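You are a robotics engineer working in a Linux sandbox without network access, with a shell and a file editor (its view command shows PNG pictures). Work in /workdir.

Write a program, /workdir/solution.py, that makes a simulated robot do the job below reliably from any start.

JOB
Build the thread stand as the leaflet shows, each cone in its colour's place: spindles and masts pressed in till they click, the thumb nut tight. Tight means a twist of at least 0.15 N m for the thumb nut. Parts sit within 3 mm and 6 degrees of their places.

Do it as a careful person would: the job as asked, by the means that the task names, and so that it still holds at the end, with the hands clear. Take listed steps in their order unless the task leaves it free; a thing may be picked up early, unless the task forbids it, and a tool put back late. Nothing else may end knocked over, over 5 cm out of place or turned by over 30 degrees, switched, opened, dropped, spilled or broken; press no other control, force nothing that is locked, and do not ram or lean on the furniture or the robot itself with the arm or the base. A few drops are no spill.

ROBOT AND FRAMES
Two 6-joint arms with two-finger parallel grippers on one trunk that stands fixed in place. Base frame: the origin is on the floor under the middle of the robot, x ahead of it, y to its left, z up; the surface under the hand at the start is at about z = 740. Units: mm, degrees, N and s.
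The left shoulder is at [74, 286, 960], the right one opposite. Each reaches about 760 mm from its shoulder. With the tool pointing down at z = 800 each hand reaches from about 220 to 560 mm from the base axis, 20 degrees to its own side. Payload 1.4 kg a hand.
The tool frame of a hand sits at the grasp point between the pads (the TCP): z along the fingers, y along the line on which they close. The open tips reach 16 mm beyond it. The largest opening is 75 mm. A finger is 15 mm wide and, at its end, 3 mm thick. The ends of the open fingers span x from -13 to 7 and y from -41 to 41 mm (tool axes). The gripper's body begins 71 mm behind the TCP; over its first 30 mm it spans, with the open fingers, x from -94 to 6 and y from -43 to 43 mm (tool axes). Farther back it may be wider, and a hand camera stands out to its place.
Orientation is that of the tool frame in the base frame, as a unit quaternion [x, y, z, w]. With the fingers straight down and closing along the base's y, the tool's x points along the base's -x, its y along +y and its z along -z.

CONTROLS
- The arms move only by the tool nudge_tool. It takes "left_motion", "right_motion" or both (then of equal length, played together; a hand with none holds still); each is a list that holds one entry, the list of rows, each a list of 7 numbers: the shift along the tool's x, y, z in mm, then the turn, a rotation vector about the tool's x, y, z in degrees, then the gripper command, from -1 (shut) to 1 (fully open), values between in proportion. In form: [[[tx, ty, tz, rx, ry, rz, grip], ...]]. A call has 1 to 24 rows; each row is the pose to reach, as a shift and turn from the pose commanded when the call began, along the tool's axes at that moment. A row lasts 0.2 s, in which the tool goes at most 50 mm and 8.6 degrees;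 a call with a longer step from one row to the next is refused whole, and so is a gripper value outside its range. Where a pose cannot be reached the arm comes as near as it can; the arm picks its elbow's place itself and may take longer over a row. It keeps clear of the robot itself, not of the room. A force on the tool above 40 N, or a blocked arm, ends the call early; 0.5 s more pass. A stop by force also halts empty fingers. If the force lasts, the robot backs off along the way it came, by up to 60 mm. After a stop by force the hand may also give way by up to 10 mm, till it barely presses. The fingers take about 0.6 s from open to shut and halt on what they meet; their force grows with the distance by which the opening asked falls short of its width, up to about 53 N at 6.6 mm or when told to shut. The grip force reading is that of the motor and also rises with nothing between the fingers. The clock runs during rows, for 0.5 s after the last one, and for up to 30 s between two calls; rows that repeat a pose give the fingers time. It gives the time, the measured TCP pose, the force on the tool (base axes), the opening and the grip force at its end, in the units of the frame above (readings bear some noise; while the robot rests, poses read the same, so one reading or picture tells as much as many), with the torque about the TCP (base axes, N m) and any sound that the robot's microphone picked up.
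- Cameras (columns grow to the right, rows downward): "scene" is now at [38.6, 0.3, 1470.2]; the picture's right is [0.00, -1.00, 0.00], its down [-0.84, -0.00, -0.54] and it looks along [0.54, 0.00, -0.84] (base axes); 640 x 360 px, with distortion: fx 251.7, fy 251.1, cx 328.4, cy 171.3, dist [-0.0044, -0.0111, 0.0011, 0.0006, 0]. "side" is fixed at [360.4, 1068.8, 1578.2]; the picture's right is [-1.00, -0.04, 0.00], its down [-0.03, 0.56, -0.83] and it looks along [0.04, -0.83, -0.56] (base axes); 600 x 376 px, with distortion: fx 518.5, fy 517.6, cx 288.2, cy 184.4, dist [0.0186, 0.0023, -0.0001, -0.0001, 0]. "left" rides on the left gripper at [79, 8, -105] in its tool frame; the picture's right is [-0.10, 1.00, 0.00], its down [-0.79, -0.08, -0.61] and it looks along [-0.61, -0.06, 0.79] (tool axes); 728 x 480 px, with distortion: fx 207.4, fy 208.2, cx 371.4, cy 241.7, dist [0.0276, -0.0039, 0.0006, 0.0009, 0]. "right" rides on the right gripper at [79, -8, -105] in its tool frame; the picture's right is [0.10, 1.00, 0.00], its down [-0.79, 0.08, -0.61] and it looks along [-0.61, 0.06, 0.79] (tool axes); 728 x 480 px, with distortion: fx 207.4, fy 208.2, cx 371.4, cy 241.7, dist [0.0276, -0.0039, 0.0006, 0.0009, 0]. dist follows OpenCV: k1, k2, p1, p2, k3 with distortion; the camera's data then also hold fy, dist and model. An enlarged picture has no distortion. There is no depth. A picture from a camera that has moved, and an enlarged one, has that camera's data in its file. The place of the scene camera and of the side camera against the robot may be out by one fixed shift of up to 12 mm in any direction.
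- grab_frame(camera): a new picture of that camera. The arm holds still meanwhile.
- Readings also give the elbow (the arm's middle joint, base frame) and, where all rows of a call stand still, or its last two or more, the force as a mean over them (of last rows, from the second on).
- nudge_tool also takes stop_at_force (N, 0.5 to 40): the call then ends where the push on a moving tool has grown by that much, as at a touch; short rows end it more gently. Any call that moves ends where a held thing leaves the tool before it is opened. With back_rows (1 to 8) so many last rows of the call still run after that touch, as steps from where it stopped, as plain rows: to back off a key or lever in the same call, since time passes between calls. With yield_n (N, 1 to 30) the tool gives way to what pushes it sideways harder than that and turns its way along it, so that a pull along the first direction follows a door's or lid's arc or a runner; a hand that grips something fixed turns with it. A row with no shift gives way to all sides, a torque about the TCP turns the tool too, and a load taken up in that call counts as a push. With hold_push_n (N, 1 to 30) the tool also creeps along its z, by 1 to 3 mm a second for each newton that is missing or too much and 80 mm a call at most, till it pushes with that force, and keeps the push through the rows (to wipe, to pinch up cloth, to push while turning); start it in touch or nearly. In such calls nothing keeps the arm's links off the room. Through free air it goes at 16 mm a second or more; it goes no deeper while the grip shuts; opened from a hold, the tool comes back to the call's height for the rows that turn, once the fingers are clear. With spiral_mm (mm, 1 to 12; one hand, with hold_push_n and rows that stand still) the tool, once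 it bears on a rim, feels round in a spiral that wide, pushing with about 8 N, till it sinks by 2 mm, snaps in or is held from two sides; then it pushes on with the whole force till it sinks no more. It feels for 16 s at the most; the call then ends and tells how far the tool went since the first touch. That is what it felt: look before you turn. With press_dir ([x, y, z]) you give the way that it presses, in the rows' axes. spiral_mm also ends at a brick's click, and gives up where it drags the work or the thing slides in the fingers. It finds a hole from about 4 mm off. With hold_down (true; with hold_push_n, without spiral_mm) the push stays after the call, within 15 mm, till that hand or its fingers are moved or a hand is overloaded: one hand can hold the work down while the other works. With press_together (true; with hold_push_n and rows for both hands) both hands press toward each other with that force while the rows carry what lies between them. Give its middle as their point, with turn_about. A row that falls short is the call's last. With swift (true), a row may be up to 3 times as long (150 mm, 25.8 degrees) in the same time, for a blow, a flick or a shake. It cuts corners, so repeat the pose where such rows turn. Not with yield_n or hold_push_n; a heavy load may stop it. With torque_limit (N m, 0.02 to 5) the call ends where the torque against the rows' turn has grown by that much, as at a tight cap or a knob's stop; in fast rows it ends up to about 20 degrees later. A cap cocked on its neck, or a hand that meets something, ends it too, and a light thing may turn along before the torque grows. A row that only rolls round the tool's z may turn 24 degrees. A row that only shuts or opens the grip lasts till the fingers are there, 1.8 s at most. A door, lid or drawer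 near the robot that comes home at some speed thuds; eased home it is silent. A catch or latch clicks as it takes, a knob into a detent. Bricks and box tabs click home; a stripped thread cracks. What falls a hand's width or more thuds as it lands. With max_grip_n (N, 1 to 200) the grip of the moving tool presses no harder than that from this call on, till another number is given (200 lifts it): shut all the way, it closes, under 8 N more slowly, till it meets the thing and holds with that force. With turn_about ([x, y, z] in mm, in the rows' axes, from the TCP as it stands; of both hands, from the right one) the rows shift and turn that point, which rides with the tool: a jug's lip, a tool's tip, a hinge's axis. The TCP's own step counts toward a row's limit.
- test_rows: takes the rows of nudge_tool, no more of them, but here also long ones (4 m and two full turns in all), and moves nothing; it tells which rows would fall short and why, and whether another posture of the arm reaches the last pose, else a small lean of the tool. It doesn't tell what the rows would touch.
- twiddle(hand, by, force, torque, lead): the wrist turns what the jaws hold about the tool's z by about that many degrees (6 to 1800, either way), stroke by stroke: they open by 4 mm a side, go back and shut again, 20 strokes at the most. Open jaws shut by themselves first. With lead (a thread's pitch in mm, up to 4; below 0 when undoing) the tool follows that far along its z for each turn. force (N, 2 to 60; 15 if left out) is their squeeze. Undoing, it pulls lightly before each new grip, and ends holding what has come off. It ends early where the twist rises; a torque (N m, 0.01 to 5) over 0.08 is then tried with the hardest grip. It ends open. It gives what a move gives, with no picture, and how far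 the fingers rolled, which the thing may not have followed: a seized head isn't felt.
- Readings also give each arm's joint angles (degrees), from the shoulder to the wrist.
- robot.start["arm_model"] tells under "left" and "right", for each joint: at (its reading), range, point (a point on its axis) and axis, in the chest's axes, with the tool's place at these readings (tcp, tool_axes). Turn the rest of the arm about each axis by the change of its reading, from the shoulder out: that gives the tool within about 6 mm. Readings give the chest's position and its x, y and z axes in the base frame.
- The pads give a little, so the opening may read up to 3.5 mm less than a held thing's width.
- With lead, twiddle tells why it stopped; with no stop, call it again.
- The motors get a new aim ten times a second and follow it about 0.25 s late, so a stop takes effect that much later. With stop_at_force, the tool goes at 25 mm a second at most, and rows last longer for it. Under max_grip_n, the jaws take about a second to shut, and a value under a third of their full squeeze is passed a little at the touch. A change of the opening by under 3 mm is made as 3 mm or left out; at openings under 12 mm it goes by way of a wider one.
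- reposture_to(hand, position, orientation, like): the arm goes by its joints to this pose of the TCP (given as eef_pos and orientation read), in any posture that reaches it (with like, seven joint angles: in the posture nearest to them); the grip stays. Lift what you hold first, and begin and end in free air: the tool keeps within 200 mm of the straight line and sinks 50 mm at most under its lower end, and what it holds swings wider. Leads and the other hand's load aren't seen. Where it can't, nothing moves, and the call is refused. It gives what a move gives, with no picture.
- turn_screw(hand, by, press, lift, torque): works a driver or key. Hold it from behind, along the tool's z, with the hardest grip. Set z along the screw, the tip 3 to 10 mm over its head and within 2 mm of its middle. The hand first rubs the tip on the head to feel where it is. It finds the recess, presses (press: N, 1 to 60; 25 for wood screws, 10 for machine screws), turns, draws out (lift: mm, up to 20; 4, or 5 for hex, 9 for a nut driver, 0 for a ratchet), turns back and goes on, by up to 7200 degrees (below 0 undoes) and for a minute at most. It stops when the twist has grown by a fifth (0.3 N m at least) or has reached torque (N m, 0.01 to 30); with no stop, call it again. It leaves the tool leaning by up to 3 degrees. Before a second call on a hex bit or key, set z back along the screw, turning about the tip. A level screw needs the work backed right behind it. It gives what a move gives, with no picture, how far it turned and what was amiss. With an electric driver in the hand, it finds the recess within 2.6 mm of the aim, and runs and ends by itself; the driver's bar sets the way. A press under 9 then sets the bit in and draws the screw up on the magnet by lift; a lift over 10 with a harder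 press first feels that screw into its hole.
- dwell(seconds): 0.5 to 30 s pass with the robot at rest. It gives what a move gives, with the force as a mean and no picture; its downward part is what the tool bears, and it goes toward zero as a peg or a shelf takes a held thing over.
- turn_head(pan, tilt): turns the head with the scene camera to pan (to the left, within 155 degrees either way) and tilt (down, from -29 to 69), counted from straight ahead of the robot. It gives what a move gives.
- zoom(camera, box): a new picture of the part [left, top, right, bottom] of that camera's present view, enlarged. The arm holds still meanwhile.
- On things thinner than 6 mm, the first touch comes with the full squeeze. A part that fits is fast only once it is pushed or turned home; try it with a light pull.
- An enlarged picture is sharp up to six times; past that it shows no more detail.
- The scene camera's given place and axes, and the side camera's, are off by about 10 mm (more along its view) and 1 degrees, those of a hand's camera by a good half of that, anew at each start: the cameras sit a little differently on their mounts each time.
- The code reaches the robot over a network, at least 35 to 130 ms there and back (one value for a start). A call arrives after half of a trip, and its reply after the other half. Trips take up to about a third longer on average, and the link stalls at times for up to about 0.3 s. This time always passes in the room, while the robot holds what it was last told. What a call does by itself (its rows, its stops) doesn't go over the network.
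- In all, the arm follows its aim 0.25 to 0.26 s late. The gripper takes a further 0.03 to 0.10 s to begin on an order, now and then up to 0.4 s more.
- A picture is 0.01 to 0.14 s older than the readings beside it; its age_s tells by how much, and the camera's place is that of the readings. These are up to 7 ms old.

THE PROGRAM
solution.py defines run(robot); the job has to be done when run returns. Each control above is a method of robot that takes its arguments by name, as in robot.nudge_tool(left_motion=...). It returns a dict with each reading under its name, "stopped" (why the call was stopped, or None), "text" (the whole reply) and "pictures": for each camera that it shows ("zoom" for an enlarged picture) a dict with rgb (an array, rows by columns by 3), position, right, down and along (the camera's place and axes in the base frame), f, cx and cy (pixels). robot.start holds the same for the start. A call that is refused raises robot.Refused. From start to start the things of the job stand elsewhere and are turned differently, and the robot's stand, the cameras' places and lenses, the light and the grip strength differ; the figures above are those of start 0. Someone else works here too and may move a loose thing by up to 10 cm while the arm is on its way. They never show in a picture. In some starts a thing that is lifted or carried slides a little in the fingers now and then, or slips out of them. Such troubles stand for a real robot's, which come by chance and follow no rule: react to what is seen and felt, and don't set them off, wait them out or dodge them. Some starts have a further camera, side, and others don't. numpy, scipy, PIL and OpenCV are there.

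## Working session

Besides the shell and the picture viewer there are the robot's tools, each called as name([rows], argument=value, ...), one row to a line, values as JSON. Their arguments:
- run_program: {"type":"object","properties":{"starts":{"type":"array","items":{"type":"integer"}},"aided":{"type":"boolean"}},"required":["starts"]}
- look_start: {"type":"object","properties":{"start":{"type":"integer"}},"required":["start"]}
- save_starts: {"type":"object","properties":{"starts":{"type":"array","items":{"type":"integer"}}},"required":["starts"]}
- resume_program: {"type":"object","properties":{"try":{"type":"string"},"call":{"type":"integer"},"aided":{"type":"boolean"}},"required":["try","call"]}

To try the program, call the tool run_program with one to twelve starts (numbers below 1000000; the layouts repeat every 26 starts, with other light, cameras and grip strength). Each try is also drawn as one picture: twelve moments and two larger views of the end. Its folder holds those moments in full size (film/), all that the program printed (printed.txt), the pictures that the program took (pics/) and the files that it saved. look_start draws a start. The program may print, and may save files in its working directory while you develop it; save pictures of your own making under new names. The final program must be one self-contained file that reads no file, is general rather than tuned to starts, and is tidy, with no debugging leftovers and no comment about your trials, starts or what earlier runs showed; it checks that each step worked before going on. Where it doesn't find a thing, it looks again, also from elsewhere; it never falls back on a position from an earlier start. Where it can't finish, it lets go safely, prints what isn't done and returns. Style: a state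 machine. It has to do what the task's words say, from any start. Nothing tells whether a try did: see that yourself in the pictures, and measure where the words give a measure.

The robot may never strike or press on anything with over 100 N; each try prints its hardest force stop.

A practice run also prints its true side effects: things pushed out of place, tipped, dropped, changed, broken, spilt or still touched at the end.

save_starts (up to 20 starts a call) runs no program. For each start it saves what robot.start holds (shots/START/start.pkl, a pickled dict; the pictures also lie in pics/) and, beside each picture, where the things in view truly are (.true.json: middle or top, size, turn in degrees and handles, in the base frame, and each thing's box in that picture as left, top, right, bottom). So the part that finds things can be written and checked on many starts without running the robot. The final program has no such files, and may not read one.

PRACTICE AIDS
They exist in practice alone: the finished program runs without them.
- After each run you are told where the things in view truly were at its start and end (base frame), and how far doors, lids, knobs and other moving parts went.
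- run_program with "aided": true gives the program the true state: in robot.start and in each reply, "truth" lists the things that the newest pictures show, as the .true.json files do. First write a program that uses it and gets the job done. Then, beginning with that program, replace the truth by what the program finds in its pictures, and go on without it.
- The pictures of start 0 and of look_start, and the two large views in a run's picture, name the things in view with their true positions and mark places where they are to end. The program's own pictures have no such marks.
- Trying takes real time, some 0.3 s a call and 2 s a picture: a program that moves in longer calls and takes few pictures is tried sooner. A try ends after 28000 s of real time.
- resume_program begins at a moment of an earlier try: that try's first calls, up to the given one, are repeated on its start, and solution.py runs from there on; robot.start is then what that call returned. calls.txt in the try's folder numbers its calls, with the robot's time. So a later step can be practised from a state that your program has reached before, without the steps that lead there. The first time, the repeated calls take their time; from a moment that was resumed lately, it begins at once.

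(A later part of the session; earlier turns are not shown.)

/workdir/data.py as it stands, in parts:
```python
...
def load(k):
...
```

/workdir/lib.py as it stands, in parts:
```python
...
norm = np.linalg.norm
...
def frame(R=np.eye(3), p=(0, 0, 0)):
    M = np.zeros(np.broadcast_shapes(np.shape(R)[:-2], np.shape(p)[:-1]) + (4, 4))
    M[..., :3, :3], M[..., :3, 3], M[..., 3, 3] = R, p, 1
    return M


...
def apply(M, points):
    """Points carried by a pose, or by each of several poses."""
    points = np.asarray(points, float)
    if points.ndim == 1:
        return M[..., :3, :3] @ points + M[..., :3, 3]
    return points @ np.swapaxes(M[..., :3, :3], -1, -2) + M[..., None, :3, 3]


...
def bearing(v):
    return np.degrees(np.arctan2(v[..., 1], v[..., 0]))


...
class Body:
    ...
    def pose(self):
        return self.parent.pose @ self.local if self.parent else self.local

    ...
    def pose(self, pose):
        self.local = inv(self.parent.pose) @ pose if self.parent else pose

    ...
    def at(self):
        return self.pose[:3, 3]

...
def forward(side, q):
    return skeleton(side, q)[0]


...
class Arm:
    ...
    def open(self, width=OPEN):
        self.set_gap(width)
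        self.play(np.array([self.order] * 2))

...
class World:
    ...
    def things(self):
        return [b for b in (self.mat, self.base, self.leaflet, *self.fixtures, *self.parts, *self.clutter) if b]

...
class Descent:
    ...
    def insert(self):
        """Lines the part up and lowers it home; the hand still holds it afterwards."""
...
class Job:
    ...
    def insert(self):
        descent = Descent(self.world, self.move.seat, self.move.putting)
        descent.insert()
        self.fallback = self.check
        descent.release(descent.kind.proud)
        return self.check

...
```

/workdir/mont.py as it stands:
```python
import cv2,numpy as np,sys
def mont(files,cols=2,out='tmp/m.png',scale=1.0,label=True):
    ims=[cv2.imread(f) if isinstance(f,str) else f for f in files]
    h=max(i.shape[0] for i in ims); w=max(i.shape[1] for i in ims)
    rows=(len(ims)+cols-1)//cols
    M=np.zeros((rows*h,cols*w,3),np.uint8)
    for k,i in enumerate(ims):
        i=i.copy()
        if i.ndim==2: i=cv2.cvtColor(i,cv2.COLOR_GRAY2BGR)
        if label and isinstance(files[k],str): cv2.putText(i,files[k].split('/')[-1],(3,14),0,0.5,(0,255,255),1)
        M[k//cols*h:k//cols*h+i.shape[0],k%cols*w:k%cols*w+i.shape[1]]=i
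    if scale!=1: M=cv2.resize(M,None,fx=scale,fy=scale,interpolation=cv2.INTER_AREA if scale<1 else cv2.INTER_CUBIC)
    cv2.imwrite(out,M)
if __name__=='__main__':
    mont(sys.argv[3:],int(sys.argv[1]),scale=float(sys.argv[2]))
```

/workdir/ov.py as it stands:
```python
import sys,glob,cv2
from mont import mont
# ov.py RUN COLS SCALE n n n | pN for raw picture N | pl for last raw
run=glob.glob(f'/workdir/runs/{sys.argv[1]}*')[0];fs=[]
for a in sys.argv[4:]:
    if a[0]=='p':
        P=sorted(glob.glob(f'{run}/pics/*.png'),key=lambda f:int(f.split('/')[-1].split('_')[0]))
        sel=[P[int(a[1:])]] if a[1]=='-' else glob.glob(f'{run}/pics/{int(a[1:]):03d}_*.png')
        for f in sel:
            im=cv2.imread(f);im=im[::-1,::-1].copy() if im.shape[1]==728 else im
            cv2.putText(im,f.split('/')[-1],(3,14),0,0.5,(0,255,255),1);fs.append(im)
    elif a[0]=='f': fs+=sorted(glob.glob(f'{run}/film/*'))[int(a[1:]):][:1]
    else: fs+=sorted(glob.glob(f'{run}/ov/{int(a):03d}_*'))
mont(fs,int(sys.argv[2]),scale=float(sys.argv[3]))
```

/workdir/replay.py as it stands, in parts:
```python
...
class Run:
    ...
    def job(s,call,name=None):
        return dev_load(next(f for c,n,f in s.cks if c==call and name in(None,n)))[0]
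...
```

```bash
cd /workdir; ls runs/030_start69 | head -20; grep -n "" runs/030_start69/say.txt | awk -F'[][]' '{n=$2+0; if ((n>=575 && n<=700)) print}' | cut -c1-220 | grep -v "^[0-9]*: *\[[0-9]*\] *fit" | head -150
```

```text
calls.txt
ck
film
film.png
log.pkl
ov
pics
printed.txt
say.txt
sights
solution.py
survey0028.jpg
survey0100.jpg
survey0249.jpg
survey0275.jpg
survey0350.jpg
survey0394.jpg
survey0711.jpg
survey0910.jpg
895:[575] TEXT nudge_tool stops so far: 2
896:[576] TEXT nudge_tool stops so far: 2
897:[577] TEXT nudge_tool stops so far: 2
898:[577] STATE check tries 1 t 1000.8
900:[578] measured silver mast [0.91, 0.83] 0
902:[578] SEATED silver mast True [-1.04 -0.09 -0.34] 0.1 yaw -0.6 1000.8 T[566.0, -49.0, 956.0] y-90.0 t0
903:[578] STATE choose tries 0 t 1000.8
904:[579] glance 
905:[579] STATE take tries 1 t 1000.8
906:[579] MOVE guide [ 556.62 -382.56  753.08] 0 r p45 az-65 d0 $6.5 -> seat r p45 az92 d0 $6.5
907:[580] TEXT nudge_tool stops so far: 2
908:[581] TEXT nudge_tool stops so far: 2
910:[582] measured guide [0.91, 0.92] 0
912:[582] grip guide r p45 az-65 d0 $6.5 shift [ 2.98 -2.7  -4.62 -0.46  0.25 -0.25]
913:[583] TEXT nudge_tool stops so far: 2
914:[584] TEXT nudge_tool stops so far: 2
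915:[585] TEXT nudge_tool stops so far: 2
916:[586] TEXT nudge_tool stops so far: 2
917:[587] TEXT nudge_tool stops so far: 2
918:[587] gap 0.0 miss [ 3.74  5.16 13.99 -0.82 -0.34  0.65]
919:[588] TEXT nudge_tool stops so far: 2
920:[588] TROUBLE Setback('the grip on the guide missed')
921:[588] STATE recover tries 2 t 1021.4
922:[589] TEXT dwell stops so far: 2
923:[590] TEXT nudge_tool stops so far: 2
924:[590] STATE choose tries 2 t 1024.5
925:[591] glance 
926:[591] STATE take tries 3 t 1024.5
927:[591] MOVE guide [ 559.26 -385.17  749.17] 0 r p52 az-66 d0 $2.7 -> [ 615.96 -302.34  749.  ] r p52 az49 d0 $2.3
928:[592] TEXT nudge_tool stops so far: 2
929:[593] TEXT nudge_tool stops so far: 2
931:[594] measured guide [0.88, 0.88] 0
933:[594] grip guide r p52 az-66 d0 $2.7 shift [ 0.78 -1.82  0.01  0.05 -0.32 -0.16]
934:[595] TEXT nudge_tool stops so far: 2
935:[596] TEXT nudge_tool stops so far: 2
936:[596] gap 17.0 miss [ 1.37  0.64 -2.03  0.01 -0.33 -0.1 ]
937:[597] TEXT nudge_tool stops so far: 2
938:[597] STATE carry tries 3 t 1038.7
939:[598] measured guide [0.83, 0.8, 0.82, 0.36] 0
941:[598] in hand True [-0.11 -0.4  -2.48  0.04 -0.04  0.34] 17.0
942:[598] STATE stage tries 3 t 1038.7
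943:[599] TEXT nudge_tool stops so far: 2
944:[600] TEXT nudge_tool stops so far: 2
945:[601] TEXT nudge_tool stops so far: 2
946:[602] TEXT nudge_tool stops so far: 2
948:[603] measured guide [0.8, 0.8, 0.8, 0.24] 0
950:[604] TEXT nudge_tool stops so far: 2
951:[605] TEXT nudge_tool stops so far: 2
952:[605] push 0.8 -1.5 0.0 [-0.19 -0.5  -0.45  0.1   0.02 -0.28] [ 0.1 -1.1  2.7]
953:[606] TEXT nudge_tool stops so far: 2
954:[607] TEXT nudge_tool stops so far: 2
955:[608] TEXT nudge_tool stops so far: 2
957:[609] measured guide [0.86, 0.87] 0
959:[609] STATE choose tries 3 t 1060.2
960:[610] glance 
961:[610] STATE take tries 4 t 1060.2
962:[610] MOVE guide [ 616.   -303.38  749.47] 0 r p45 az-42 d0 $2.9 -> seat r p45 az2 d0 $1.9
963:[611] TEXT nudge_tool stops so far: 2
965:[612] measured guide [0.91, 0.91] 0
967:[612] grip guide r p45 az-42 d0 $2.9 shift [ 0.69  1.9  -0.21  0.11  0.15 -0.04]
968:[613] TEXT nudge_tool stops so far: 2
969:[614] TEXT nudge_tool stops so far: 2
970:[614] gap 15.0 miss [ 1.35 -0.64  0.99  0.16  0.1  -0.19]
971:[615] TEXT nudge_tool stops so far: 2
972:[615] STATE carry tries 4 t 1071.0
973:[616] measured guide [0.89, 0.89, 0.52, 0.34] 0
975:[616] in hand True [-1.06  0.28  1.2   0.3   0.57 -0.25] 15.0
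976:[616] STATE insert tries 4 t 1071.0
977:[617] TEXT nudge_tool stops so far: 2
978:[618] TEXT nudge_tool stops so far: 2
979:[619] TEXT nudge_tool stops so far: 2
980:[620] TEXT nudge_tool stops so far: 2
981:[621] TEXT nudge_tool stops so far: 2
983:[623] measured guide [0.81, 0.81, 0.28, 0.27] 0
985:[624] TEXT nudge_tool stops so far: 2
986:[625] TEXT nudge_tool stops so far: 2
987:[626] TEXT nudge_tool stops so far: 2
988:[627] TEXT nudge_tool stops so far: 2
989:[628] TEXT nudge_tool stops so far: 2
990:[628] aligned 2 [-1.48 -1.42 -7.35  0.05 -0.44  0.49] [-0.99  1.34 42.9   0.19 -0.21  0.01]
991:[629] TEXT nudge_tool stops so far: 2
992:[630] TEXT nudge_tool stops so far: 2
993:[630] glided [ 0.76 -0.3  31.85 -0.1   0.13 -0.16]
994:[631] TEXT nudge_tool stops so far: 2
995:[631] push 0.9 28.9 0.0 [-1.49 -0.61 21.56 -0.51  0.85  0.27] [-1.5 -1.1 -3. ]
996:[632] TEXT nudge_tool stops so far: 2
997:[632] push 0.9 11.3 0.0 [-0.05 -0.99 10.46 -0.41  0.21 -0.18] [0.7 0.4 1.4]
998:[633] TEXT nudge_tool stops so far: 2
999:[633] push 0.9 3.0 0.0 [ 0.   -0.64 -0.57 -0.28  0.05 -0.15] [ 1.7  1.5 -0.3]
1000:[634] TEXT nudge_tool stops so far: 2
1001:[635] TEXT nudge_tool stops so far: 2
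1002:[636] TEXT nudge_tool stops so far: 2
1003:[636] STATE check tries 4 t 1113.4
1005:[637] measured guide [0.81, 0.81] 0
1007:[637] SEATED guide True [-0.36 -0.34  0.73] 3.9 yaw -0.4 1113.4 T[534.0, -50.0, 1000.0] y-90.0 t4
1008:[637] STATE choose tries 0 t 1113.4
1009:[638] glance 
1010:[638] STATE take tries 1 t 1113.4
1011:[638] MOVE collar [ 381.67 -391.33  757.  ] 0 r p45 az0 d0 $1.2 -> seat r p45 az22 d0 $1.5
1012:[639] TEXT nudge_tool stops so far: 2
1014:[640] measured collar [0.85, 0.87] 0
1016:[640] grip collar r p45 az0 d0 $1.2 shift [ 0.52 -0.05 -0.39 -0.09 -1.57  0.39]
1017:[641] TEXT nudge_tool stops so far: 2
1018:[642] TEXT nudge_tool stops so far: 2
1019:[643] TEXT nudge_tool stops so far: 2
1020:[643] gap 21.1 miss [ 1.1  -0.21  1.03 -0.23 -0.52  0.1 ]
1021:[644] TEXT nudge_tool stops so far: 2
1022:[644] STATE carry tries 1 t 1128.3
1023:[645] measured collar [0.84, 0.84, 0.21, 0.17] 0
1025:[645] in hand True [ 1.4  -0.02  1.05  0.03 -0.17 -0.07] 21.1
1026:[645] STATE insert tries 1 t 1128.3
1027:[646] TEXT nudge_tool stops so far: 2
1028:[647] TEXT nudge_tool stops so far: 2
1029:[648] TEXT nudge_tool stops so far: 2
1030:[649] TEXT nudge_tool stops so far: 2
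1032:[651] measured collar [0.84, 0.84, 0.21, 0.19] 0
1034:[652] TEXT nudge_tool stops so far: 2
1035:[653] TEXT nudge_tool stops so far: 2
1036:[654] TEXT nudge_tool stops so far: 2
1037:[655] TEXT nudge_tool stops so far: 2
1038:[656] TEXT nudge_tool stops so far: 2
1039:[656] aligned 2 [ 0.01 -0.18 -8.05  0.55 -0.47 -0.22] [ 0.31 -0.29 21.92 -0.07 -0.02 19.68]
1040:[657] TEXT nudge_tool stops so far: 2
1041:[658] TEXT nudge_tool stops so far: 2
1042:[658] glided [ 0.13  0.29 19.7  -0.15  0.05 20.07]
1043:[659] TEXT nudge_tool stops so far: 2
1044:[659] push 0.9 16.7 0.0 [-0.47 -0.39 19.   -0.2  -0.08 20.01] [-1.2 -0.6  0.6]
1045:[660] TEXT nudge_tool stops so far: 2
1046:[660] push 1.5 19.0 2.0 [-0.02 -2.22  8.42 -0.81  1.65 20.24] [-2.3 -0.1 -1.6]
1047:[661] TEXT nudge_tool stops so far: 2
1048:[661] push 0.9 3.0 0.0 [-0.51 -0.4   1.57 -0.36  0.68 20.31] [2.5 0.8 1.8]
1049:[662] TEXT nudge_tool stops so far: 2
1050:[662] push 0.9 1.1 0.0 [-0.45 -0.16  1.29 -0.32  0.38 20.3 ] [2.2 1.  2.3]
1051:[663] TEXT nudge_tool stops so far: 2
1052:[664] TEXT nudge_tool stops so far: 2
1053:[665] TEXT nudge_tool stops so far: 2
1054:[665] STATE check tries 1 t 1170.4
1056:[666] measured collar [0.78, 0.76] 0
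1058:[666] SEATED collar True [-0.47 -0.45  0.64] 5.4 yaw 20.3 1170.4 T[565.0, -50.0, 1015.0] y-68.0 t4
1059:[666] STATE choose tries 0 t 1170.4
1060:[667] glance 
1061:[667] STATE take tries 1 t 1170.4
1062:[667] MOVE nut [ 313.09 -143.69  751.63] 90 r p67 az-6 d0 $5.1 -> seat r p23 az92 d0 $5.9
1063:[668] TEXT nudge_tool stops so far: 2
1065:[669] measured nut [0.6, 0.63] 0
1067:[669] grip nut r p67 az-6 d0 $5.1 shift [-1.41  0.87  2.41 -0.31  0.31 -1.15]
1068:[670] TEXT nudge_tool right hand out of reach, approached as far as the arm can: row 3 (row 3: the arm would meet the robot's body; short by 11.0 mm and 0.0 degrees) | stops so far: 2
1069:[670] TROUBLE Setback('the right arm was stopped: out of reach')
1070:[670] STATE recover tries 2 t 1176.6
1071:[671] TEXT dwell stops so far: 2
```

```bash
cd /workdir; sed -n '1071,1135p' runs/030_start69/say.txt | grep -v "TEXT nudge_tool stops so far" | grep -v "\] fit" | cut -c1-230; grep -n "stops so far: [12]" runs/030_start69/say.txt | awk -F'stops so far: ' '!s[$2]++' | cut -c1-300; cat runs/030_start69/printed.txt | head
```

```text
[671] TEXT dwell stops so far: 2
[672] STATE choose tries 2 t 1179.7
[673] glance 
[673] STATE take tries 3 t 1179.7
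[673] MOVE nut [ 311.6  -143.13  753.98] 90 r p65 az-30 d0 $5.0 -> seat r p23 az92 d0 $5.9
[675] TEXT reposture_to stops so far: 2
[677] measured nut [0.6, 0.6] 0
[677] grip nut r p65 az-30 d0 $5.0 shift [ 0.24 -0.22 -0.49 -0.32 -1.19  0.7 ]
[678] TEXT nudge_tool right hand out of reach, approached as far as the arm can: row 3 (row 3: the arm would meet the robot's body; short by 3.0 mm and 0.0 degrees) | stops so far: 2
[678] TROUBLE Setback('the right arm was stopped: out of reach')
[678] STATE recover tries 4 t 1186.3
[679] TEXT dwell stops so far: 2
[680] STATE choose tries 4 t 1189.2
[681] glance 
[681] STATE take tries 5 t 1189.2
[681] MOVE nut [ 312.05 -143.24  753.77] 91 r p64 az-29 d0 $6.1 -> seat r p23 az92 d0 $5.9
[683] TEXT reposture_to stops so far: 2
[685] measured nut [0.58, 0.59] 0
[685] grip nut r p64 az-29 d0 $6.1 shift [ 0.52 -0.54 -0.2   0.08  0.57 -1.08]
[687] gap 22.7 miss [ 0.7   0.85  0.32  0.23 -0.16 -0.11]
[688] STATE carry tries 5 t 1199.4
[689] measured nut [0.54, 0.53, 0.24, 0.09] 0
[689] in hand True [-0.14 -0.04  1.09 -0.02  0.87  0.06] 22.7
[689] STATE insert tries 5 t 1199.4
[690] TROUBLE Setback('the right arm was stopped: stopped in row 8 (right hand): the held thing left the tool; the commanded pose is now the measured one')
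[690] STATE recover tries 6 t 1202.6
[691] TEXT dwell stops so far: 2
[692] STATE survey tries 6 t 1205.3
[694] TEXT reposture_to stops so far: 2
[711] gone []
[711] spot nut [386. -84. 749.] 0.62 0.99 [373.94 -90.01 760.69] 90.0
[711] SURVEY base [491.85 -23.26 749.01] missing [] clutter 6
[711] STATE choose tries 6 t 1211.4
[711] STATE take tries 7 t 1211.4
[711] MOVE nut [373.94 -90.01 760.69] 90 r p67 az36 d0 $3.2 -> [351.83  87.08 761.3 ] r p68 az38 d0 $3.2
[714] measured nut [0.57, 0.53] 0
[714] grip nut r p67 az36 d0 $3.2 shift [ 0.47 -1.21  1.33 -1.08  2.29 -2.51]
[716] gap 22.1 miss [ 0.87  1.19  0.96 -0.12 -0.27 -0.2 ]
[717] STATE carry tries 7 t 1228.8
[718] measured nut [0.49, 0.54, 0.19, 0.09] 0
134:[124] TEXT nudge_tool stops so far: 1 | stopped in row 8 (left hand): the arm was blocked (hand on something outside); the commanded pose is now the measured one
135:[125] TEXT nudge_tool stops so far: 1
174:[149] TEXT nudge_tool heard: snap | stops so far: 2 | stopped in row 7 (left hand): the arm was blocked (hand on something outside); the commanded pose is now the measured one
175:[150] TEXT nudge_tool stops so far: 2
1109:[690] TEXT nudge_tool stops so far: 2 | stopped in row 8 (right hand): the held thing left the tool; the commanded pose is now the measured one
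solution.py:667: RuntimeWarning: Mean of empty slice.
  score = field[cells].mean(1) - 0.002 * (tried ** 2).sum(1)
numpy/_core/_methods.py:136: RuntimeWarning: invalid value encountered in divide
  ret = um.true_divide(
The thread stand is built and its nut is tight.
```

```bash
cd /workdir; cat src/40_kinematics.py; grep -h "robot's body" runs/*/say.txt | cut -c1-200 | head -20
```

```text
# ---------------------------------------------------------------- the arm's geometry

ROOT = np.array([60.0, 300.0, 960.0])
SHOULDER, UPPER_ARM, FOREARM, WRIST = 20.0, 264.0, np.array([245.0, 0, 60.0]), 74.0
WRIST_MOTOR, TOOL = 70.0, np.array([44.0, 0, 166.3])
STRAIGHT_ELBOW = np.degrees(np.arctan2(FOREARM[2], FOREARM[0]))
LOWEST = np.array([-100.0, -60, STRAIGHT_ELBOW + 8, -86, 8, -116])
HIGHEST = np.array([100.0, 110, 165, 86, 172, 116])
STIFFNESS = np.array([80.0, 80, 80, 12, 10, 10]) * np.pi / 180
FRICTION_LAG = np.array([0.12, 0.35, 0.15, 0.25, 0.15, 0.15])


def skeleton(side, q):
    """The tool's pose, and a point and the axis of each joint, for joint angles q."""
    q = np.asarray(q, float)
    R1 = about(2, -side * q[..., 0])
    R2 = R1 @ about(1, q[..., 1])
    R3 = R2 @ about(1, q[..., 2] - 90)
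    R4 = R3 @ about(1, q[..., 3] - 90)
    R5 = R4 @ about(0, side * (q[..., 4] - 90))
    R6 = R5 @ about(2, side * q[..., 5]) * (-1, 1, -1)
    root = np.broadcast_to(ROOT * (1, side, 1), R1.shape[:-1])
    shoulder = root + R1[..., 0] * SHOULDER
    elbow = shoulder + R2[..., 2] * UPPER_ARM
    knuckle = elbow + R3 @ FOREARM
    wrist = knuckle - R4[..., 2] * WRIST
    points = np.stack([root, shoulder, elbow, knuckle, wrist + R4[..., 0] * WRIST_MOTOR, wrist], -2)
    axes = np.stack([-side * R1[..., 2], *[R1[..., 1]] * 3, side * R4[..., 0], side * R5[..., 2]], -2)
    return frame(R6, wrist + R6 @ TOOL), points, axes


def forward(side, q):
    return skeleton(side, q)[0]


def inverse(side, pose):
    """Joint angles for tool poses; not a number where a pose is out of reach."""
    R = pose[..., :3, :3]
    wrist = pose[..., :3, 3] - R @ TOOL - ROOT * (1, side, 1)
    azimuth = bearing(wrist)
    R = about(2, -azimuth) @ R
    q5 = side * np.degrees(np.arcsin(np.clip(R[..., 1, 2], -1, 1)))
    lean = np.arctan2(-R[..., 0, 2], -R[..., 2, 2])
    out = norm(wrist[..., :2], axis=-1) - SHOULDER + WRIST * np.sin(lean)
    up = wrist[..., 2] + WRIST * np.cos(lean)
    fore = norm(FOREARM)
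    cosine = (out ** 2 + up ** 2 - UPPER_ARM ** 2 - fore ** 2) / (2 * UPPER_ARM * fore)
    bend = np.arccos(np.where(np.abs(cosine) <= 1, cosine, np.nan))
    q2 = np.degrees(np.arctan2(out, up) - np.arctan2(fore * np.sin(bend), UPPER_ARM + fore * np.cos(bend)))
    q3 = np.degrees(bend) + STRAIGHT_ELBOW
    q4 = np.degrees(lean) + 180 - q2 - q3
    R = about(0, -side * q5) @ about(1, -np.degrees(lean)) @ R
    q6 = side * bearing(-R[..., 0])
    return np.stack([-side * azimuth, q2, q3, q4, q5 + 90, q6], -1)


def slack(q):
    """Degrees left to the nearest joint limit; below zero where q is not feasible."""
    return np.nan_to_num(np.minimum(q - LOWEST, HIGHEST - q).min(-1), nan=-99.0)


def jacobian(side, q, point):
    """Millimetres (of the point) and degrees in world axes for each degree of each joint."""
    _, points, axes = skeleton(side, q)
    return np.vstack([np.cross(axes, point - points).T * np.pi / 180, axes.T])


class Calibration:
    """Learns from the hand camera's pictures where it truly is for given joint readings."""

    STAND, ZERO, GAIN, SAG, LOCAL, MOUNT = (slice(k, k + 6) for k in range(0, 36, 6))
    PRIOR = np.array([11, 11, 4, 0.4, 0.9, 0.9, 0.6, 1.5, 1.5, 3, 3, 3, 0.15, 0.25, 0.2, 0.2, 0.35, 0.1,
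                      0.01, 0.1, 0.1, 0.3, 0.1, 0.05, 0.06, 0.08, 0.08, 0.12, 0.12, 0.12, 4, 4, 4, 0.45, 0.45, 0.45])
    NOISE = spread(0.05, 0.01)
    MEMORY = 60.0

    def __init__(self, side, mount, q):
        self.side = side
        self.nominal = mount
        self.values = np.zeros(len(self.PRIOR))
        self.cov = np.diag(self.PRIOR ** 2)
        self.last = q

    def stand(self, values):
        root = frame(p=ROOT * (1, self.side, 1))
        return moved(root, values[self.STAND]) @ inv(root)

    def mount(self, values=None):
        return moved(self.nominal, (self.values if values is None else values)[self.MOUNT])

    def error(self, q, values):
        """True less read joint angles."""
        tool, points, axes = skeleton(self.side, q)
        lever = apply(tool, (-40, 0, -110))[..., None, :] - points
        weight = (np.cross(lever, (0, 0, -0.011)) * axes).sum(-1)
        return (values[self.ZERO] + values[self.LOCAL] + values[self.SAG] * weight
                + values[self.GAIN] * np.radians(q - np.array([0, 30, 80, 40, 90, 0])))

    def tool(self, q, values=None):
        values = self.values if values is None else values
        return self.stand(values) @ forward(self.side, q + self.error(q, values))

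    def camera(self, q, values=None):
        return self.tool(q, values) @ self.mount(values)

    def joints(self, q):
        return apply(self.stand(self.values), skeleton(self.side, q + self.error(q, self.values))[1])

    def jacobian(self, q, point):
        return jacobian(self.side, q + self.error(q, self.values), apply(inv(self.stand(self.values)), point))

    def solve(self, pose):
        """The joint readings at which the tool truly has this pose."""
        true = inverse(self.side, inv(self.stand(self.values)) @ pose)
        q = true - self.error(true - self.values[self.ZERO], self.values)
        return np.where(slack(true)[..., None] > -2, q, np.nan)

    def slope(self, q):
        nudges = self.values + np.eye(len(self.values)) * 0.05
        return change(self.camera(q), np.array([self.camera(q, v) for v in nudges])).T / 0.05

    def expect(self, q):
        """How the camera's pose depends on the values; what was learnt locally fades with the way gone since."""
        keep = np.ones(len(self.values))
        keep[self.LOCAL] = np.exp(-(norm(q - self.last) + 1) / self.MEMORY)
        self.values = self.values * keep
        self.cov = self.cov * np.outer(keep, keep) + np.diag(self.PRIOR ** 2 * (1 - keep ** 2))
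        self.last = q
        return self.slope(q)

    def doubt(self, H):
        return H @ self.cov @ H.T + self.NOISE

    def learn(self, H, step, posterior):
        prior = self.doubt(H)
        gain = self.cov @ H.T @ inv(prior)
        self.values = self.values + gain @ step
        self.cov = self.cov - gain @ (prior - posterior) @ gain.T
[524] TEXT nudge_tool left hand out of reach, approached as far as the arm can: row 9 (row 9: the arm would meet the robot's body; short by 17.0 mm and 2.0 degrees)
[670] TEXT nudge_tool right hand out of reach, approached as far as the arm can: row 3 (row 3: the arm would meet the robot's body; short by 11.0 mm and 0.0 degrees) | stops so far: 2
[678] TEXT nudge_tool right hand out of reach, approached as far as the arm can: row 3 (row 3: the arm would meet the robot's body; short by 3.0 mm and 0.0 degrees) | stops so far: 2
```

```bash
cd /workdir; cat replay.py; cat > tmp/body.py <<'E'
import sys,glob,pickle
sys.path.insert(0,'/workdir')
from lib import *
rows=[]
for f in sorted(glob.glob('runs/0[23]*/log.pkl')):
    try: L=pickle.load(open(f,'rb'))
    except Exception as e: continue
    for i,e in enumerate(L):
        if len(e)<4: continue
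        c,a,r,orders=e
        if c!='nudge_tool': continue
        k=0 if 'left_motion' in a else 1
        side=1-2*k
        T=forward(side,orders[k])
        n=('left','right')[k]
        if "robot's body" in r['text']:
            Tm=frame(Rotation.from_quat(r[n+'_orientation']).as_matrix(),r[n+'_eef_pos'])
            print('FAIL',f,i+1,n,'tcp',Tm[:3,3].round(),'cam',apply(Tm,(79,8*side,-105)).round(),'z',Tm[:3,2].round(2),'q',r[n+'_joint angles'],'elbow',r[n+'_elbow'])
        Tm=frame(Rotation.from_quat(r[n+'_orientation']).as_matrix(),r[n+'_eef_pos'])
        rows.append((*apply(Tm,(79,8*side,-105)),*Tm[:3,3],*Tm[:3,2]))
R=np.array(rows);print(len(R))
S=R[(R[:,2]<930)]
S=S[np.argsort(S[:,0])][:40]
print(S.round(1))
E
python3 tmp/body.py
```

```text
import json,glob,pickle,os,sys
from lib import *
import lib
from mont import mont
DEV['draw']=False
lib.say=lambda *a:None
def loadpic(f):
    d=json.load(open(f.replace('.png','.json')));d['rgb']=cv2.imread(f)[:,:,::-1].copy();return d
class Run:
    def __init__(s,p):
        s.dir=glob.glob(f'/workdir/runs/{p}')[0] if glob.glob(f'/workdir/runs/{p}') else glob.glob(f'/workdir/runs/{p}*')[0]
        s.log=pickle.load(open(s.dir+'/log.pkl','rb'))
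        P=sorted(glob.glob(s.dir+'/pics/*.png'),key=lambda f:int(f.split('/')[-1].split('_')[0]))
        P=[f for f in P if not f.split('/')[-1].startswith('000')]
        calls=[k+1 for k,l in enumerate(s.log) if l[0] in('zoom','grab_frame')]
        s.pics=dict(zip(calls,P));s.ok=len(calls)==len(P)
        s.cks=sorted((int(os.path.basename(f).split('_')[0]),os.path.basename(f).split('_',1)[1][:-4],f) for f in glob.glob(s.dir+'/ck/*.pkl'))
    def job(s,call,name=None):
        return dev_load(next(f for c,n,f in s.cks if c==call and name in(None,n)))[0]
    def view(s,call,job):
        cam=s.log[call-1][1]['camera'];w=job.world
        return View(loadpic(s.pics[call]),w.head.eye if cam=='scene' else next(a.eye for a in w.arms if a.name==cam))
def draw(view,bodies,scenery=(),sc=1,flip=True):
    im=cv2.resize(view.rgb[:,:,::-1],None,fx=sc,fy=sc,interpolation=cv2.INTER_CUBIC)
    for b in bodies:
        t=Trace(view,b,[*bodies,*scenery],5/sc)
        for uv,s in zip(t.uv,t.support()):
            u,v=np.rint((uv+.5)*sc-.5).astype(int);im[v,u]=(0,255,0) if s>.4 else (0,0,255)
    return im[::-1,::-1].copy() if flip else im
def checks(r):
    """(job, view) for each look after a release"""
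    for (c0,n0,_),(c,n,f) in zip(r.cks,r.cks[1:]):
        if n0=='check' and c in r.pics:
            j=dev_load(f)[0];yield c,j,r.view(c,j)
class Tape:
    """plays back a run's replies"""
    class Refused(Exception): pass
    def __init__(s,r,k): s.r,s.k=r,k
    def __getattr__(s,control):
        def f(**a):
            c,args,rep,_=s.r.log[s.k];s.k+=1
            if c!=control: raise KeyboardInterrupt
            rep=dict(rep)
            if s.k in s.r.pics: rep['pictures']={'zoom' if c=='zoom' else args['camera']:loadpic(s.r.pics[s.k])}
            return rep
        return f
def freeze(b): return Body(b.kind,b.pose.copy(),shape=b.shape)
def sights(r,state='insert'):
    out=[];orig=lib.measure
    def hook(world,views,part,doubts):
        ok=orig(world,views,part,doubts);V=[]
        for v in views:
            v2=copy.copy(v);v2.eye=freeze(v.eye);V.append((v2,[freeze(b) for b in world.scenery(v.eye) if b is not part]))
        out.append((part.kind,V,part.pose.copy(),DEV['robot'].k));return ok
    lib.measure=hook
    for c,n,f in r.cks:
        if n==state:
            DEV['robot']=Tape(r,c);j=dev_load(f)[0]
            try: getattr(j,state)()
            except (Setback,KeyboardInterrupt) as e: pass
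    lib.measure=orig
    return out
def first_view(r):
    """world (bare) and mosaic of the first survey"""
    c,n,f=r.cks[0];j=dev_load(f)[0];w=j.world
    k=next(i for i,l in enumerate(r.log) if l[0]=='zoom')
    k0=next(i for i,l in enumerate(r.log) if l[0]=='grab_frame')
    pic=loadpic(r.pics[k0+1]);tape=Tape(r,k);w.link.robot=tape;w.link.reading=r.log[k0-1][2]
    for a in w.arms: a.update()
    fitted=w.head.eye.pose;w.head.eye.pose=camera_pose(pic)
    v=w.head.mosaic(OVERVIEW);w.head.eye.pose=fitted
    return w,v
FAIL runs/029_start67/log.pkl 524 left tcp [161. 309. 983.] cam [  63.  277. 1065.] z [ 0.35 -0.16 -0.92] q [-41.3, -42.5, 0.0, 132.1, 80.8, 69.5, 2.6] elbow [-59.2, 194.9, 1155.1]
FAIL runs/030_start69/log.pkl 670 right tcp [ 305. -162.  790.] cam [ 190. -153.  853.] z [ 0.41 -0.1  -0.91] q [35.0, 12.3, 0.0, 139.6, 11.4, 108.5, 37.4] elbow [122.9, -255.9, 1218.0]
FAIL runs/030_start69/log.pkl 678 right tcp [ 307. -159.  794.] cam [ 192. -141.  856.] z [ 0.4  -0.25 -0.88] q [39.7, 17.3, 0.0, 132.1, 21.3, 116.8, 40.1] elbow [136.2, -237.2, 1212.1]
12623
[[ 190.2 -154.9  869.8  305.  -163.3  805.9    0.4   -0.1   -0.9]
 [ 190.2 -153.2  853.1  305.4 -161.5  789.9    0.4   -0.1   -0.9]
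 [ 190.5 -143.7  867.3  305.8 -161.6  806.4    0.4   -0.3   -0.9]
 [ 191.1 -142.7  867.9  306.4 -160.6  807.     0.4   -0.3   -0.9]
 [ 191.3 -143.1  869.1  306.2 -161.1  807.4    0.4   -0.3   -0.9]
 [ 191.9 -154.6  865.5  307.2 -159.9  802.2    0.4   -0.1   -0.9]
 [ 192.1 -141.1  856.   306.9 -159.2  794.1    0.4   -0.3   -0.9]
 [ 192.2  468.7  822.9  319.1  440.1  802.8    0.7   -0.1   -0.7]
 [ 192.6 -144.   872.4  305.4 -163.   807.3    0.4   -0.3   -0.9]
 [ 192.6 -140.5  828.3  307.1 -160.5  766.4    0.4   -0.3   -0.9]
 [ 192.9 -139.8  850.9  307.2 -159.7  788.7    0.4   -0.3   -0.9]
 [ 193.3 -141.6  870.2  306.8 -160.5  806.3    0.4   -0.3   -0.9]
 [ 193.6 -139.3  829.8  307.9 -159.4  767.6    0.4   -0.3   -0.9]
 [ 205.3 -414.   824.6  335.  -410.   802.3    0.7   -0.1   -0.7]
 [ 207.1 -431.6  829.4  338.3 -429.3  818.6    0.7   -0.1   -0.7]
 [ 207.4  444.7  810.4  330.7  400.3  798.5    0.7   -0.2   -0.7]
 [ 208.8  448.7  818.6  331.6  402.2  809.8    0.7   -0.2   -0.7]
 [ 215.   344.1  832.4  344.3  359.3  812.9    0.7    0.1   -0.7]
 [ 215.2  499.7  835.8  300.1  400.1  821.3    0.5   -0.5   -0.7]
 [ 218.8   85.5  858.1  315.7   -3.6  860.9    0.6   -0.5   -0.6]
 [ 220.7 -419.2  821.7  345.5 -455.6  800.6    0.6   -0.3   -0.7]
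 [ 221.  -433.5  836.5  352.3 -431.1  826.8    0.8   -0.1   -0.7]
 [ 223.1 -412.6  823.1  345.7 -455.8  802.5    0.6   -0.3   -0.7]
 [ 223.3 -365.1  822.9  348.  -402.8  804.2    0.7   -0.2   -0.7]
 [ 223.4  464.3  789.9  350.7  436.1  771.4    0.7   -0.1   -0.7]
 [ 224.  -216.1  789.   350.3 -253.   783.9    0.7   -0.3   -0.6]
 [ 225.9  465.6  790.4  353.3  437.8  772.3    0.7   -0.1   -0.7]
 [ 226.  -496.2  818.3  302.2 -390.5  799.7    0.5    0.5   -0.7]
 [ 226.4 -361.2  867.   351.5 -391.4  839.1    0.6   -0.2   -0.8]
 [ 226.6  466.   809.9  354.   438.3  791.8    0.7   -0.1   -0.7]
 [ 226.9  364.4  833.1  357.3  366.   815.4    0.7    0.1   -0.7]
 [ 227.6 -336.1  890.9  353.3 -347.5  853.4    0.6   -0.1   -0.8]
 [ 227.8 -322.7  922.8  350.6 -341.   879.1    0.5   -0.1   -0.8]
 [ 228.3 -334.8  867.4  354.8 -344.1  832.2    0.6   -0.1   -0.8]
 [ 228.3 -361.3  869.2  352.9 -388.8  836.8    0.6   -0.2   -0.8]
 [ 228.3 -334.7  867.5  354.8 -344.   832.1    0.6   -0.1   -0.8]
 [ 228.6  393.9  833.4  352.3  432.2  809.5    0.6    0.2   -0.7]
 [ 228.7 -337.6  891.9  354.1 -350.2  854.     0.6   -0.1   -0.8]
 [ 228.9 -381.1  889.   351.4 -396.6  843.5    0.5   -0.1   -0.8]
 [ 229.2 -326.7  888.3  353.1 -342.1  846.7    0.6   -0.1   -0.8]]
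```

```bash
cd /workdir; sed -n '100,180p' runs/030_start69/say.txt | grep -v "TEXT nudge_tool stops so far: .$" | grep -v "\] fit" | cut -c1-200; grep -E "^\[58[2-9]\] fit" runs/030_start69/say.txt | cut -c1-200; grep -E "^\[(35[0-9]|3[6-9][0-9])\] (STATE|spot|gone|SURVEY|MOVE|TROUBLE|glance)" runs/030_start69/say.txt | cut -c1-200
```

```text
[100] spot holder [864. 712. 749.] 0.6 0.0 [0. 0. 0.] 0.0
[100] spot holder [778. 738. 749.] 0.19 0.0 [0. 0. 0.] 0.0
[100] spot holder [358. 150. 749.] 0.16 0.0 [0. 0. 0.] 0.0
[100] spot holder [ 528. -738.  749.] 0.24 0.0 [0. 0. 0.] 0.0
[100] spot holder [792. 654. 749.] 0.57 0.64 [786.81 631.32 757.12] 95.0
[100] spot holder [ 318. -668.  749.] 0.5 0.0 [0. 0. 0.] 0.0
[100] spot holder [912. 736. 749.] 0.53 0.0 [0. 0. 0.] 0.0
[100] spot holder [864. 712. 749.] 0.6 0.0 [0. 0. 0.] 0.0
[100] spot holder [778. 738. 749.] 0.19 0.0 [0. 0. 0.] 0.0
[100] spot holder [358. 150. 749.] 0.16 0.0 [0. 0. 0.] 0.0
[100] spot holder [ 528. -738.  749.] 0.24 0.0 [0. 0. 0.] 0.0
[100] SURVEY base [492.5  -24.35 749.  ] missing ['holder'] clutter 7
[100] STATE choose tries 0 t 123.5
[100] STATE take tries 1 t 123.5
[100] MOVE spindle [ 378.54 -271.37  752.8 ] 0 l p35 az-59 d0 $1.3 -> seat l p35 az-29 d0 $1.3
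[103] measured spindle [0.81, 0.83] 0
[103] grip spindle l p35 az-59 d0 $1.3 shift [-0.72  1.73  0.51 -1.15 -0.74  0.01]
[106] gap 6.7 miss [ 1.37  0.14 -0.13 -0.41 -0.19  0.28]
[107] STATE carry tries 1 t 152.8
[108] measured spindle [0.83, 0.85, 0.45, 0.62] 1
[108] in hand True [ 0.12  0.48  0.18 -1.72 -0.75  0.16] 6.7
[108] STATE insert tries 1 t 152.8
[115] measured spindle [0.82, 0.82, 0.58, 0.55] 0
[116] aligned 2 [-0.32  0.27 -6.3   0.4  -0.4   0.02] [ 0.28  0.22 15.67 -0.23 -0.03 29.95]
[119] glided [-0.03 -0.12 10.66 -0.13  0.02 29.9 ]
[120] push 0.9 7.7 0.0 [-0.35  0.49  5.45 -0.06  0.22 29.91] [-0.9 -0.4 -1.9]
[121] push 0.9 5.0 0.0 [-1.08 -0.45  3.83  0.06  0.29 29.81] [-1.1  0.3  1.2]
[122] press 8 [ 3.5 -3.9  7.2] [-2.38  1.2   0.24  0.73  0.88 29.81]
[123] press 13 [ 4.5 -3.2 11.9] [-3.3   2.63 -1.85  1.12  1.31 29.8 ]
[124] TEXT nudge_tool stops so far: 1 | stopped in row 8 (left hand): the arm was blocked (hand on something outside); the commanded pose is now the measured one
[126] TROUBLE Setback('the spindle does not go into its place')
[126] STATE recover tries 2 t 190.6
[127] TEXT dwell stops so far: 1
[128] STATE carry tries 2 t 193.9
[129] measured spindle [0.81, 0.83, 0.48, 0.66] 0
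[129] in hand True [-0.9   0.36  0.33 -0.22 -1.14 -0.07] 6.7
[129] STATE insert tries 2 t 193.9
[131] TEXT reposture_to stops so far: 1
[136] measured spindle [0.78, 0.78, 0.43, 0.54] 0
[140] aligned 2 [ 0.88 -1.64 -3.35 -0.14 -0.11  0.08] [-0.4  -0.63 16.37  0.04  0.25 29.96]
[142] glided [-0.27  0.07 12.93 -0.11  0.06 30.05]
[143] push 0.9 9.9 0.0 [-0.56  0.34  8.3   0.11  0.09 30.03] [-1.8  0.3  0.9]
[144] push 0.9 5.0 0.0 [-0.67  1.04  3.32  0.3   0.11 30.03] [1.8 0.8 0.8]
[145] push 0.9 2.8 0.0 [-1.27 -0.05  1.45  0.24  0.13 29.97] [0.9 0.1 0.9]
[146] press 8 [ 1.1 -0.3  5.2] [-2.19  1.55 -1.8   0.38  0.48 30.01]
[147] press 13 [ 1.9 -1.4 10.8] [-4.5   1.96 -3.97  0.87  0.7  29.87]
[148] press 18 [ 1.2 -0.4 16.9] [-5.82  3.88 -6.71  1.31  1.   29.95]
[149] TEXT nudge_tool heard: snap | stops so far: 2 | stopped in row 7 (left hand): the arm was blocked (hand on something outside); the commanded pose is now the measured one
[153] STATE check tries 2 t 236.0
[582] fit121 locate sup 0.93/172 lens[-0.4 -0.7 1.4 -0.3 -0.5 -0.2] base[0.0 0.0 0.0 0.0 0.0 0.0]
[582] fit122 guide sup 0.91/350 guide[0.0 0.0 0.0 0.0 0.0 0.0]
[350] gone []
[350] spot holder [792. 654. 749.] 0.57 0.63 [786.85 631.35 757.12] 95.0
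[350] spot holder [ 318. -668.  749.] 0.49 0.0 [0. 0. 0.] 0.0
[350] spot holder [912. 736. 749.] 0.53 0.0 [0. 0. 0.] 0.0
[350] spot holder [864. 712. 749.] 0.6 0.0 [0. 0. 0.] 0.0
[350] spot holder [778. 738. 749.] 0.18 0.0 [0. 0. 0.] 0.0
[350] spot holder [358. 154. 749.] 0.16 0.0 [0. 0. 0.] 0.0
[350] spot holder [ 526. -738.  749.] 0.27 0.0 [0. 0. 0.] 0.0
[350] spot holder [792. 654. 749.] 0.57 0.63 [786.85 631.35 757.12] 95.0
[350] spot holder [ 318. -668.  749.] 0.49 0.0 [0. 0. 0.] 0.0
[350] spot holder [912. 736. 749.] 0.53 0.0 [0. 0. 0.] 0.0
[350] spot holder [864. 712. 749.] 0.6 0.0 [0. 0. 0.] 0.0
[350] spot holder [778. 738. 749.] 0.18 0.0 [0. 0. 0.] 0.0
[350] spot holder [358. 154. 749.] 0.16 0.0 [0. 0. 0.] 0.0
[350] spot holder [ 526. -738.  749.] 0.27 0.0 [0. 0. 0.] 0.0
[350] SURVEY base [492.02 -24.18 749.01] missing ['holder'] clutter 7
[350] STATE choose tries 0 t 567.6
[350] STATE take tries 1 t 567.6
[350] MOVE holder [325.71 407.61 745.51] 16 l p61 az82 d0 $1.3 -> seat l p45 az-32 d0 $1.1
[355] STATE carry tries 1 t 592.2
[356] STATE insert tries 1 t 592.2
[375] STATE check tries 1 t 631.3
[376] STATE choose tries 0 t 631.3
[376] STATE survey tries 0 t 631.3
[394] gone []
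[394] spot holder [792. 656. 749.] 0.57 0.64 [786.81 631.32 757.12] 95.0
[394] spot holder [ 318. -668.  749.] 0.5 0.0 [0. 0. 0.] 0.0
[394] spot holder [914. 734. 749.] 0.54 0.0 [0. 0. 0.] 0.0
[394] spot holder [864. 712. 749.] 0.6 0.0 [0. 0. 0.] 0.0
[394] spot holder [778. 738. 749.] 0.18 0.0 [0. 0. 0.] 0.0
[394] spot holder [358. 154. 749.] 0.16 0.0 [0. 0. 0.] 0.0
[394] spot holder [ 526. -738.  749.] 0.27 0.0 [0. 0. 0.] 0.0
[394] spot holder [792. 656. 749.] 0.57 0.64 [786.81 631.32 757.12] 95.0
[394] spot holder [ 318. -668.  749.] 0.5 0.0 [0. 0. 0.] 0.0
[394] spot holder [914. 734. 749.] 0.54 0.0 [0. 0. 0.] 0.0
[394] spot holder [864. 712. 749.] 0.6 0.0 [0. 0. 0.] 0.0
[394] spot holder [778. 738. 749.] 0.18 0.0 [0. 0. 0.] 0.0
[394] spot holder [358. 154. 749.] 0.16 0.0 [0. 0. 0.] 0.0
[394] spot holder [ 526. -738.  749.] 0.27 0.0 [0. 0. 0.] 0.0
[394] SURVEY base [492.37 -23.69 749.01] missing ['holder'] clutter 7
[394] STATE choose tries 0 t 638.1
[394] STATE search tries 0 t 638.1
[397] spot holder [584. 114. 749.] 0.1 0.0 [0. 0. 0.] 0.0
[397] spot holder [588.  38. 749.] 0.06 0.0 [0. 0. 0.] 0.0
```

```bash
cd /workdir; python3 ov.py 030_start69 2 1.0 122 124; python3 - <<'E'
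import sys
sys.path.insert(0,'/workdir')
from replay import *
r=Run('030_start69')
for k in range(580,589):
    c,a,rep,o=r.log[k-1]
    if c=='nudge_tool': print(k,rep['right_eef_pos'],forward(-1,o[1])[:3,3].round(1),rep['right_ft_force'],rep['right_finger_gap'])
j=r.job(590,'choose')
for b in j.world.things():
    if norm(b.at[:2]-(556,-382))<170: print(b.kind,b.at.round(),round(bearing(b.pose[:3,0])))
E
```

```text
580 [539.9, -283.2, 983.1] [534.3 -54.1 980.4] [-2.1, 0.0, 0.0] 38.4
581 [598.2, -321.4, 816.9] [ 539.4 -291.8  984.7] [-1.1, -0.8, 0.1] 38.4
583 [610.7, -331.4, 786.3] [ 597.1 -328.4  817. ] [-3.8, 0.5, 5.7] 41.3
584 [610.6, -331.2, 786.1] [ 606.1 -346.5  772.7] [-6.1, 0.4, 8.5] 41.0
585 [610.4, -331.5, 786.3] [ 601.9 -349.6  764.1] [-2.0, 1.9, 9.5] 41.0
586 [610.6, -331.5, 785.9] [ 600.2 -351.   759.6] [-3.4, 3.0, 10.8] 41.3
587 [609.9, -333.0, 786.6] [ 599.1 -351.4  756.2] [-5.1, 1.2, 9.4] 0.0
588 [598.4, -338.6, 790.6] [ 599.1 -351.4  756.2] [-9.2, 0.9, 15.6] 38.7
mast block [ 454. -299.  749.] 3
guide [ 559. -385.  749.] -156
```

View /workdir/tmp/m.png

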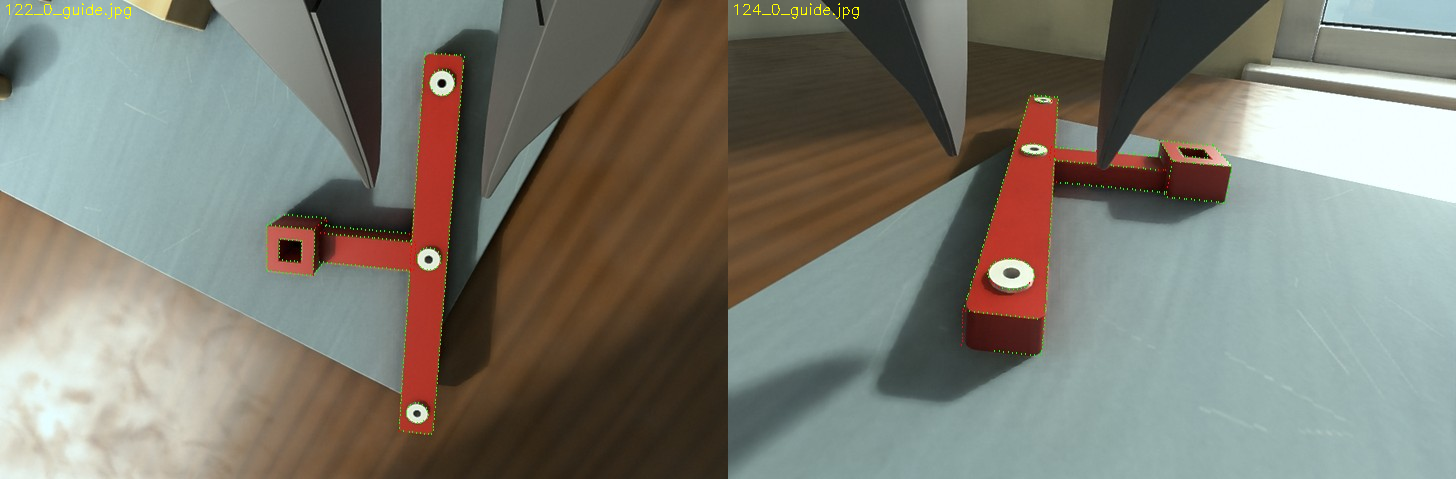

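```bash
cd /workdir; cat tmp/f5.py; grep -n "def search" -A28 src/30_vision.py; grep -E "rake|STATE make_room" runs/030_start71/say.txt runs/030_start63/say.txt| cut -c1-200 | head -20; ls runs/030_start71/ck | sort -n | head -30 | tr '\n' ' '
```

```text
import sys;sys.path.insert(0,'/workdir')
from replay import *
import time
r=Run('029_start63');j=r.job(185,'choose');w=j.world;d=j.wanted()[0];home=d.at
for at in (home,(778,240,740),(749,260,740),(787,347,740),(753,338,740),(735,200,740),(725,150,740)):
    d.pose=shift(*at);w.parts=[p for p in w.parts if p is d or norm(p.at-d.at)>80]
    for k in range(3):
        t=time.time();m=plan(w,[d],j.open_seats()[0])
        if m: print(at,'plan',desc(m.taking),desc(m.putting));break
        way,tool=next(rakes(w,w.arms[0],d),(None,None))
        if way is None: print(at,'NONE',time.time()-t);break
        print(at,way,np.degrees(np.arcsin(-tool[2,2])),tool[2,1],time.time()-t);d.pose=moved(d.pose,way)
156:    def search(self, movers=9, draws=1500):
157-        """Tries many poses of the first movers round the present ones and takes the best."""
158-        traces = self.traces(9.0)
159-        if not traces:
160-            return self
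161-        root = np.linalg.cholesky(self.cov)[:, :6 * movers]
162-        J = np.vstack([self.jacobian(t) for t in traces]) @ root
163-        doubt = norm(J, axis=1)
164-        reach = int(np.clip(3 * np.percentile(doubt, 90), 4, 90))
165-        ridges = np.vstack([t.ridges(reach)[0] for t in traces]).astype(np.float32)
166-        keep = np.flatnonzero(doubt < reach / 1.5)
167-        keep = keep[::len(keep) // 400 + 1]
168-        J, ridges, doubt = J[keep].astype(np.float32), ridges[keep], np.median(doubt)
169-        rows = np.arange(len(J)) * ridges.shape[1] + reach
170-        dice = np.random.default_rng(1)
171-        elite, width = np.zeros((1, J.shape[1]), np.float32), 1.3
172-        while True:
173-            blur = max(1.0, 0.3 * width * doubt)
174-            near = np.exp(-0.5 * (np.subtract.outer(*[np.arange(2 * reach + 1)] * 2) / blur) ** 2)
175-            field = np.minimum(ridges @ near.astype(np.float32), 1).ravel()
176-            noise = dice.standard_normal((draws, J.shape[1]), np.float32) * width
177-            tried = np.vstack([elite, elite[dice.integers(len(elite), size=draws)] + noise])
178-            cells = np.clip(np.rint(tried @ J.T), -reach, reach).astype(np.int32) + rows
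179-            score = field[cells].mean(1) - 0.002 * (tried ** 2).sum(1)
180-            elite = tried[np.argsort(-score)[:25]]
181-            width *= 0.55
182-            if width * doubt < 0.7:
183-                break
184-        self.move(root @ elite[0])
runs/030_start71/say.txt:[206] STATE make_room tries 1 t 331.4
runs/030_start71/say.txt:[209] rake [-49.81  -4.31   0.  ] [-0.09 -0.6   0.8  -0.91  0.38  0.18 -0.41 -0.71 -0.57] [ 5.42 -1.98 -0.96]
runs/030_start71/say.txt:[212] raked [ 1.46 -0.21  2.18  0.06 -0.68 -0.05] [-1.7  0.3  3.1]
runs/030_start71/say.txt:[214] raked [-0.12  0.42 -4.97  0.02 -0.23  0.13] [2.9 0.1 0.2]
runs/030_start71/say.txt:[394] STATE make_room tries 12 t 532.2
runs/030_start63/say.txt:[186] STATE make_room tries 1 t 306.1
runs/030_start63/say.txt:[189] rake [-19.88   2.19   0.  ] [-0.42  0.53  0.74  0.62  0.76 -0.19 -0.66  0.38 -0.64] [ 1.12  0.27 -0.39]
runs/030_start63/say.txt:[194] raked [-0.21 -0.72 -1.36 -0.28  0.08  0.23] [-1.5  0.2  2.4]
runs/030_start63/say.txt:[195] raked [ 1.2   1.07 -0.36 -0.15 -0.19  0.25] [ 7.6 -1.  -1.6]
runs/030_start63/say.txt:[447] STATE make_room tries 1 t 804.5
43_choose.pkl 49_carry.pkl 50_insert.pkl 73_check.pkl 74_choose.pkl 80_carry.pkl 81_insert.pkl 102_check.pkl 103_choose.pkl 112_carry.pkl 113_insert.pkl 134_check.pkl 135_choose.pkl 142_carry.pkl 143_insert.pkl 158_check.pkl 159_choose.pkl 160_survey.pkl 182_choose.pkl 188_carry.pkl 189_insert.pkl 204_check.pkl 205_choose.pkl 215_survey.pkl 236_choose.pkl 283_recover.pkl 285_survey.pkl 306_choose.pkl 351_recover.pkl 352_survey.pkl 
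```

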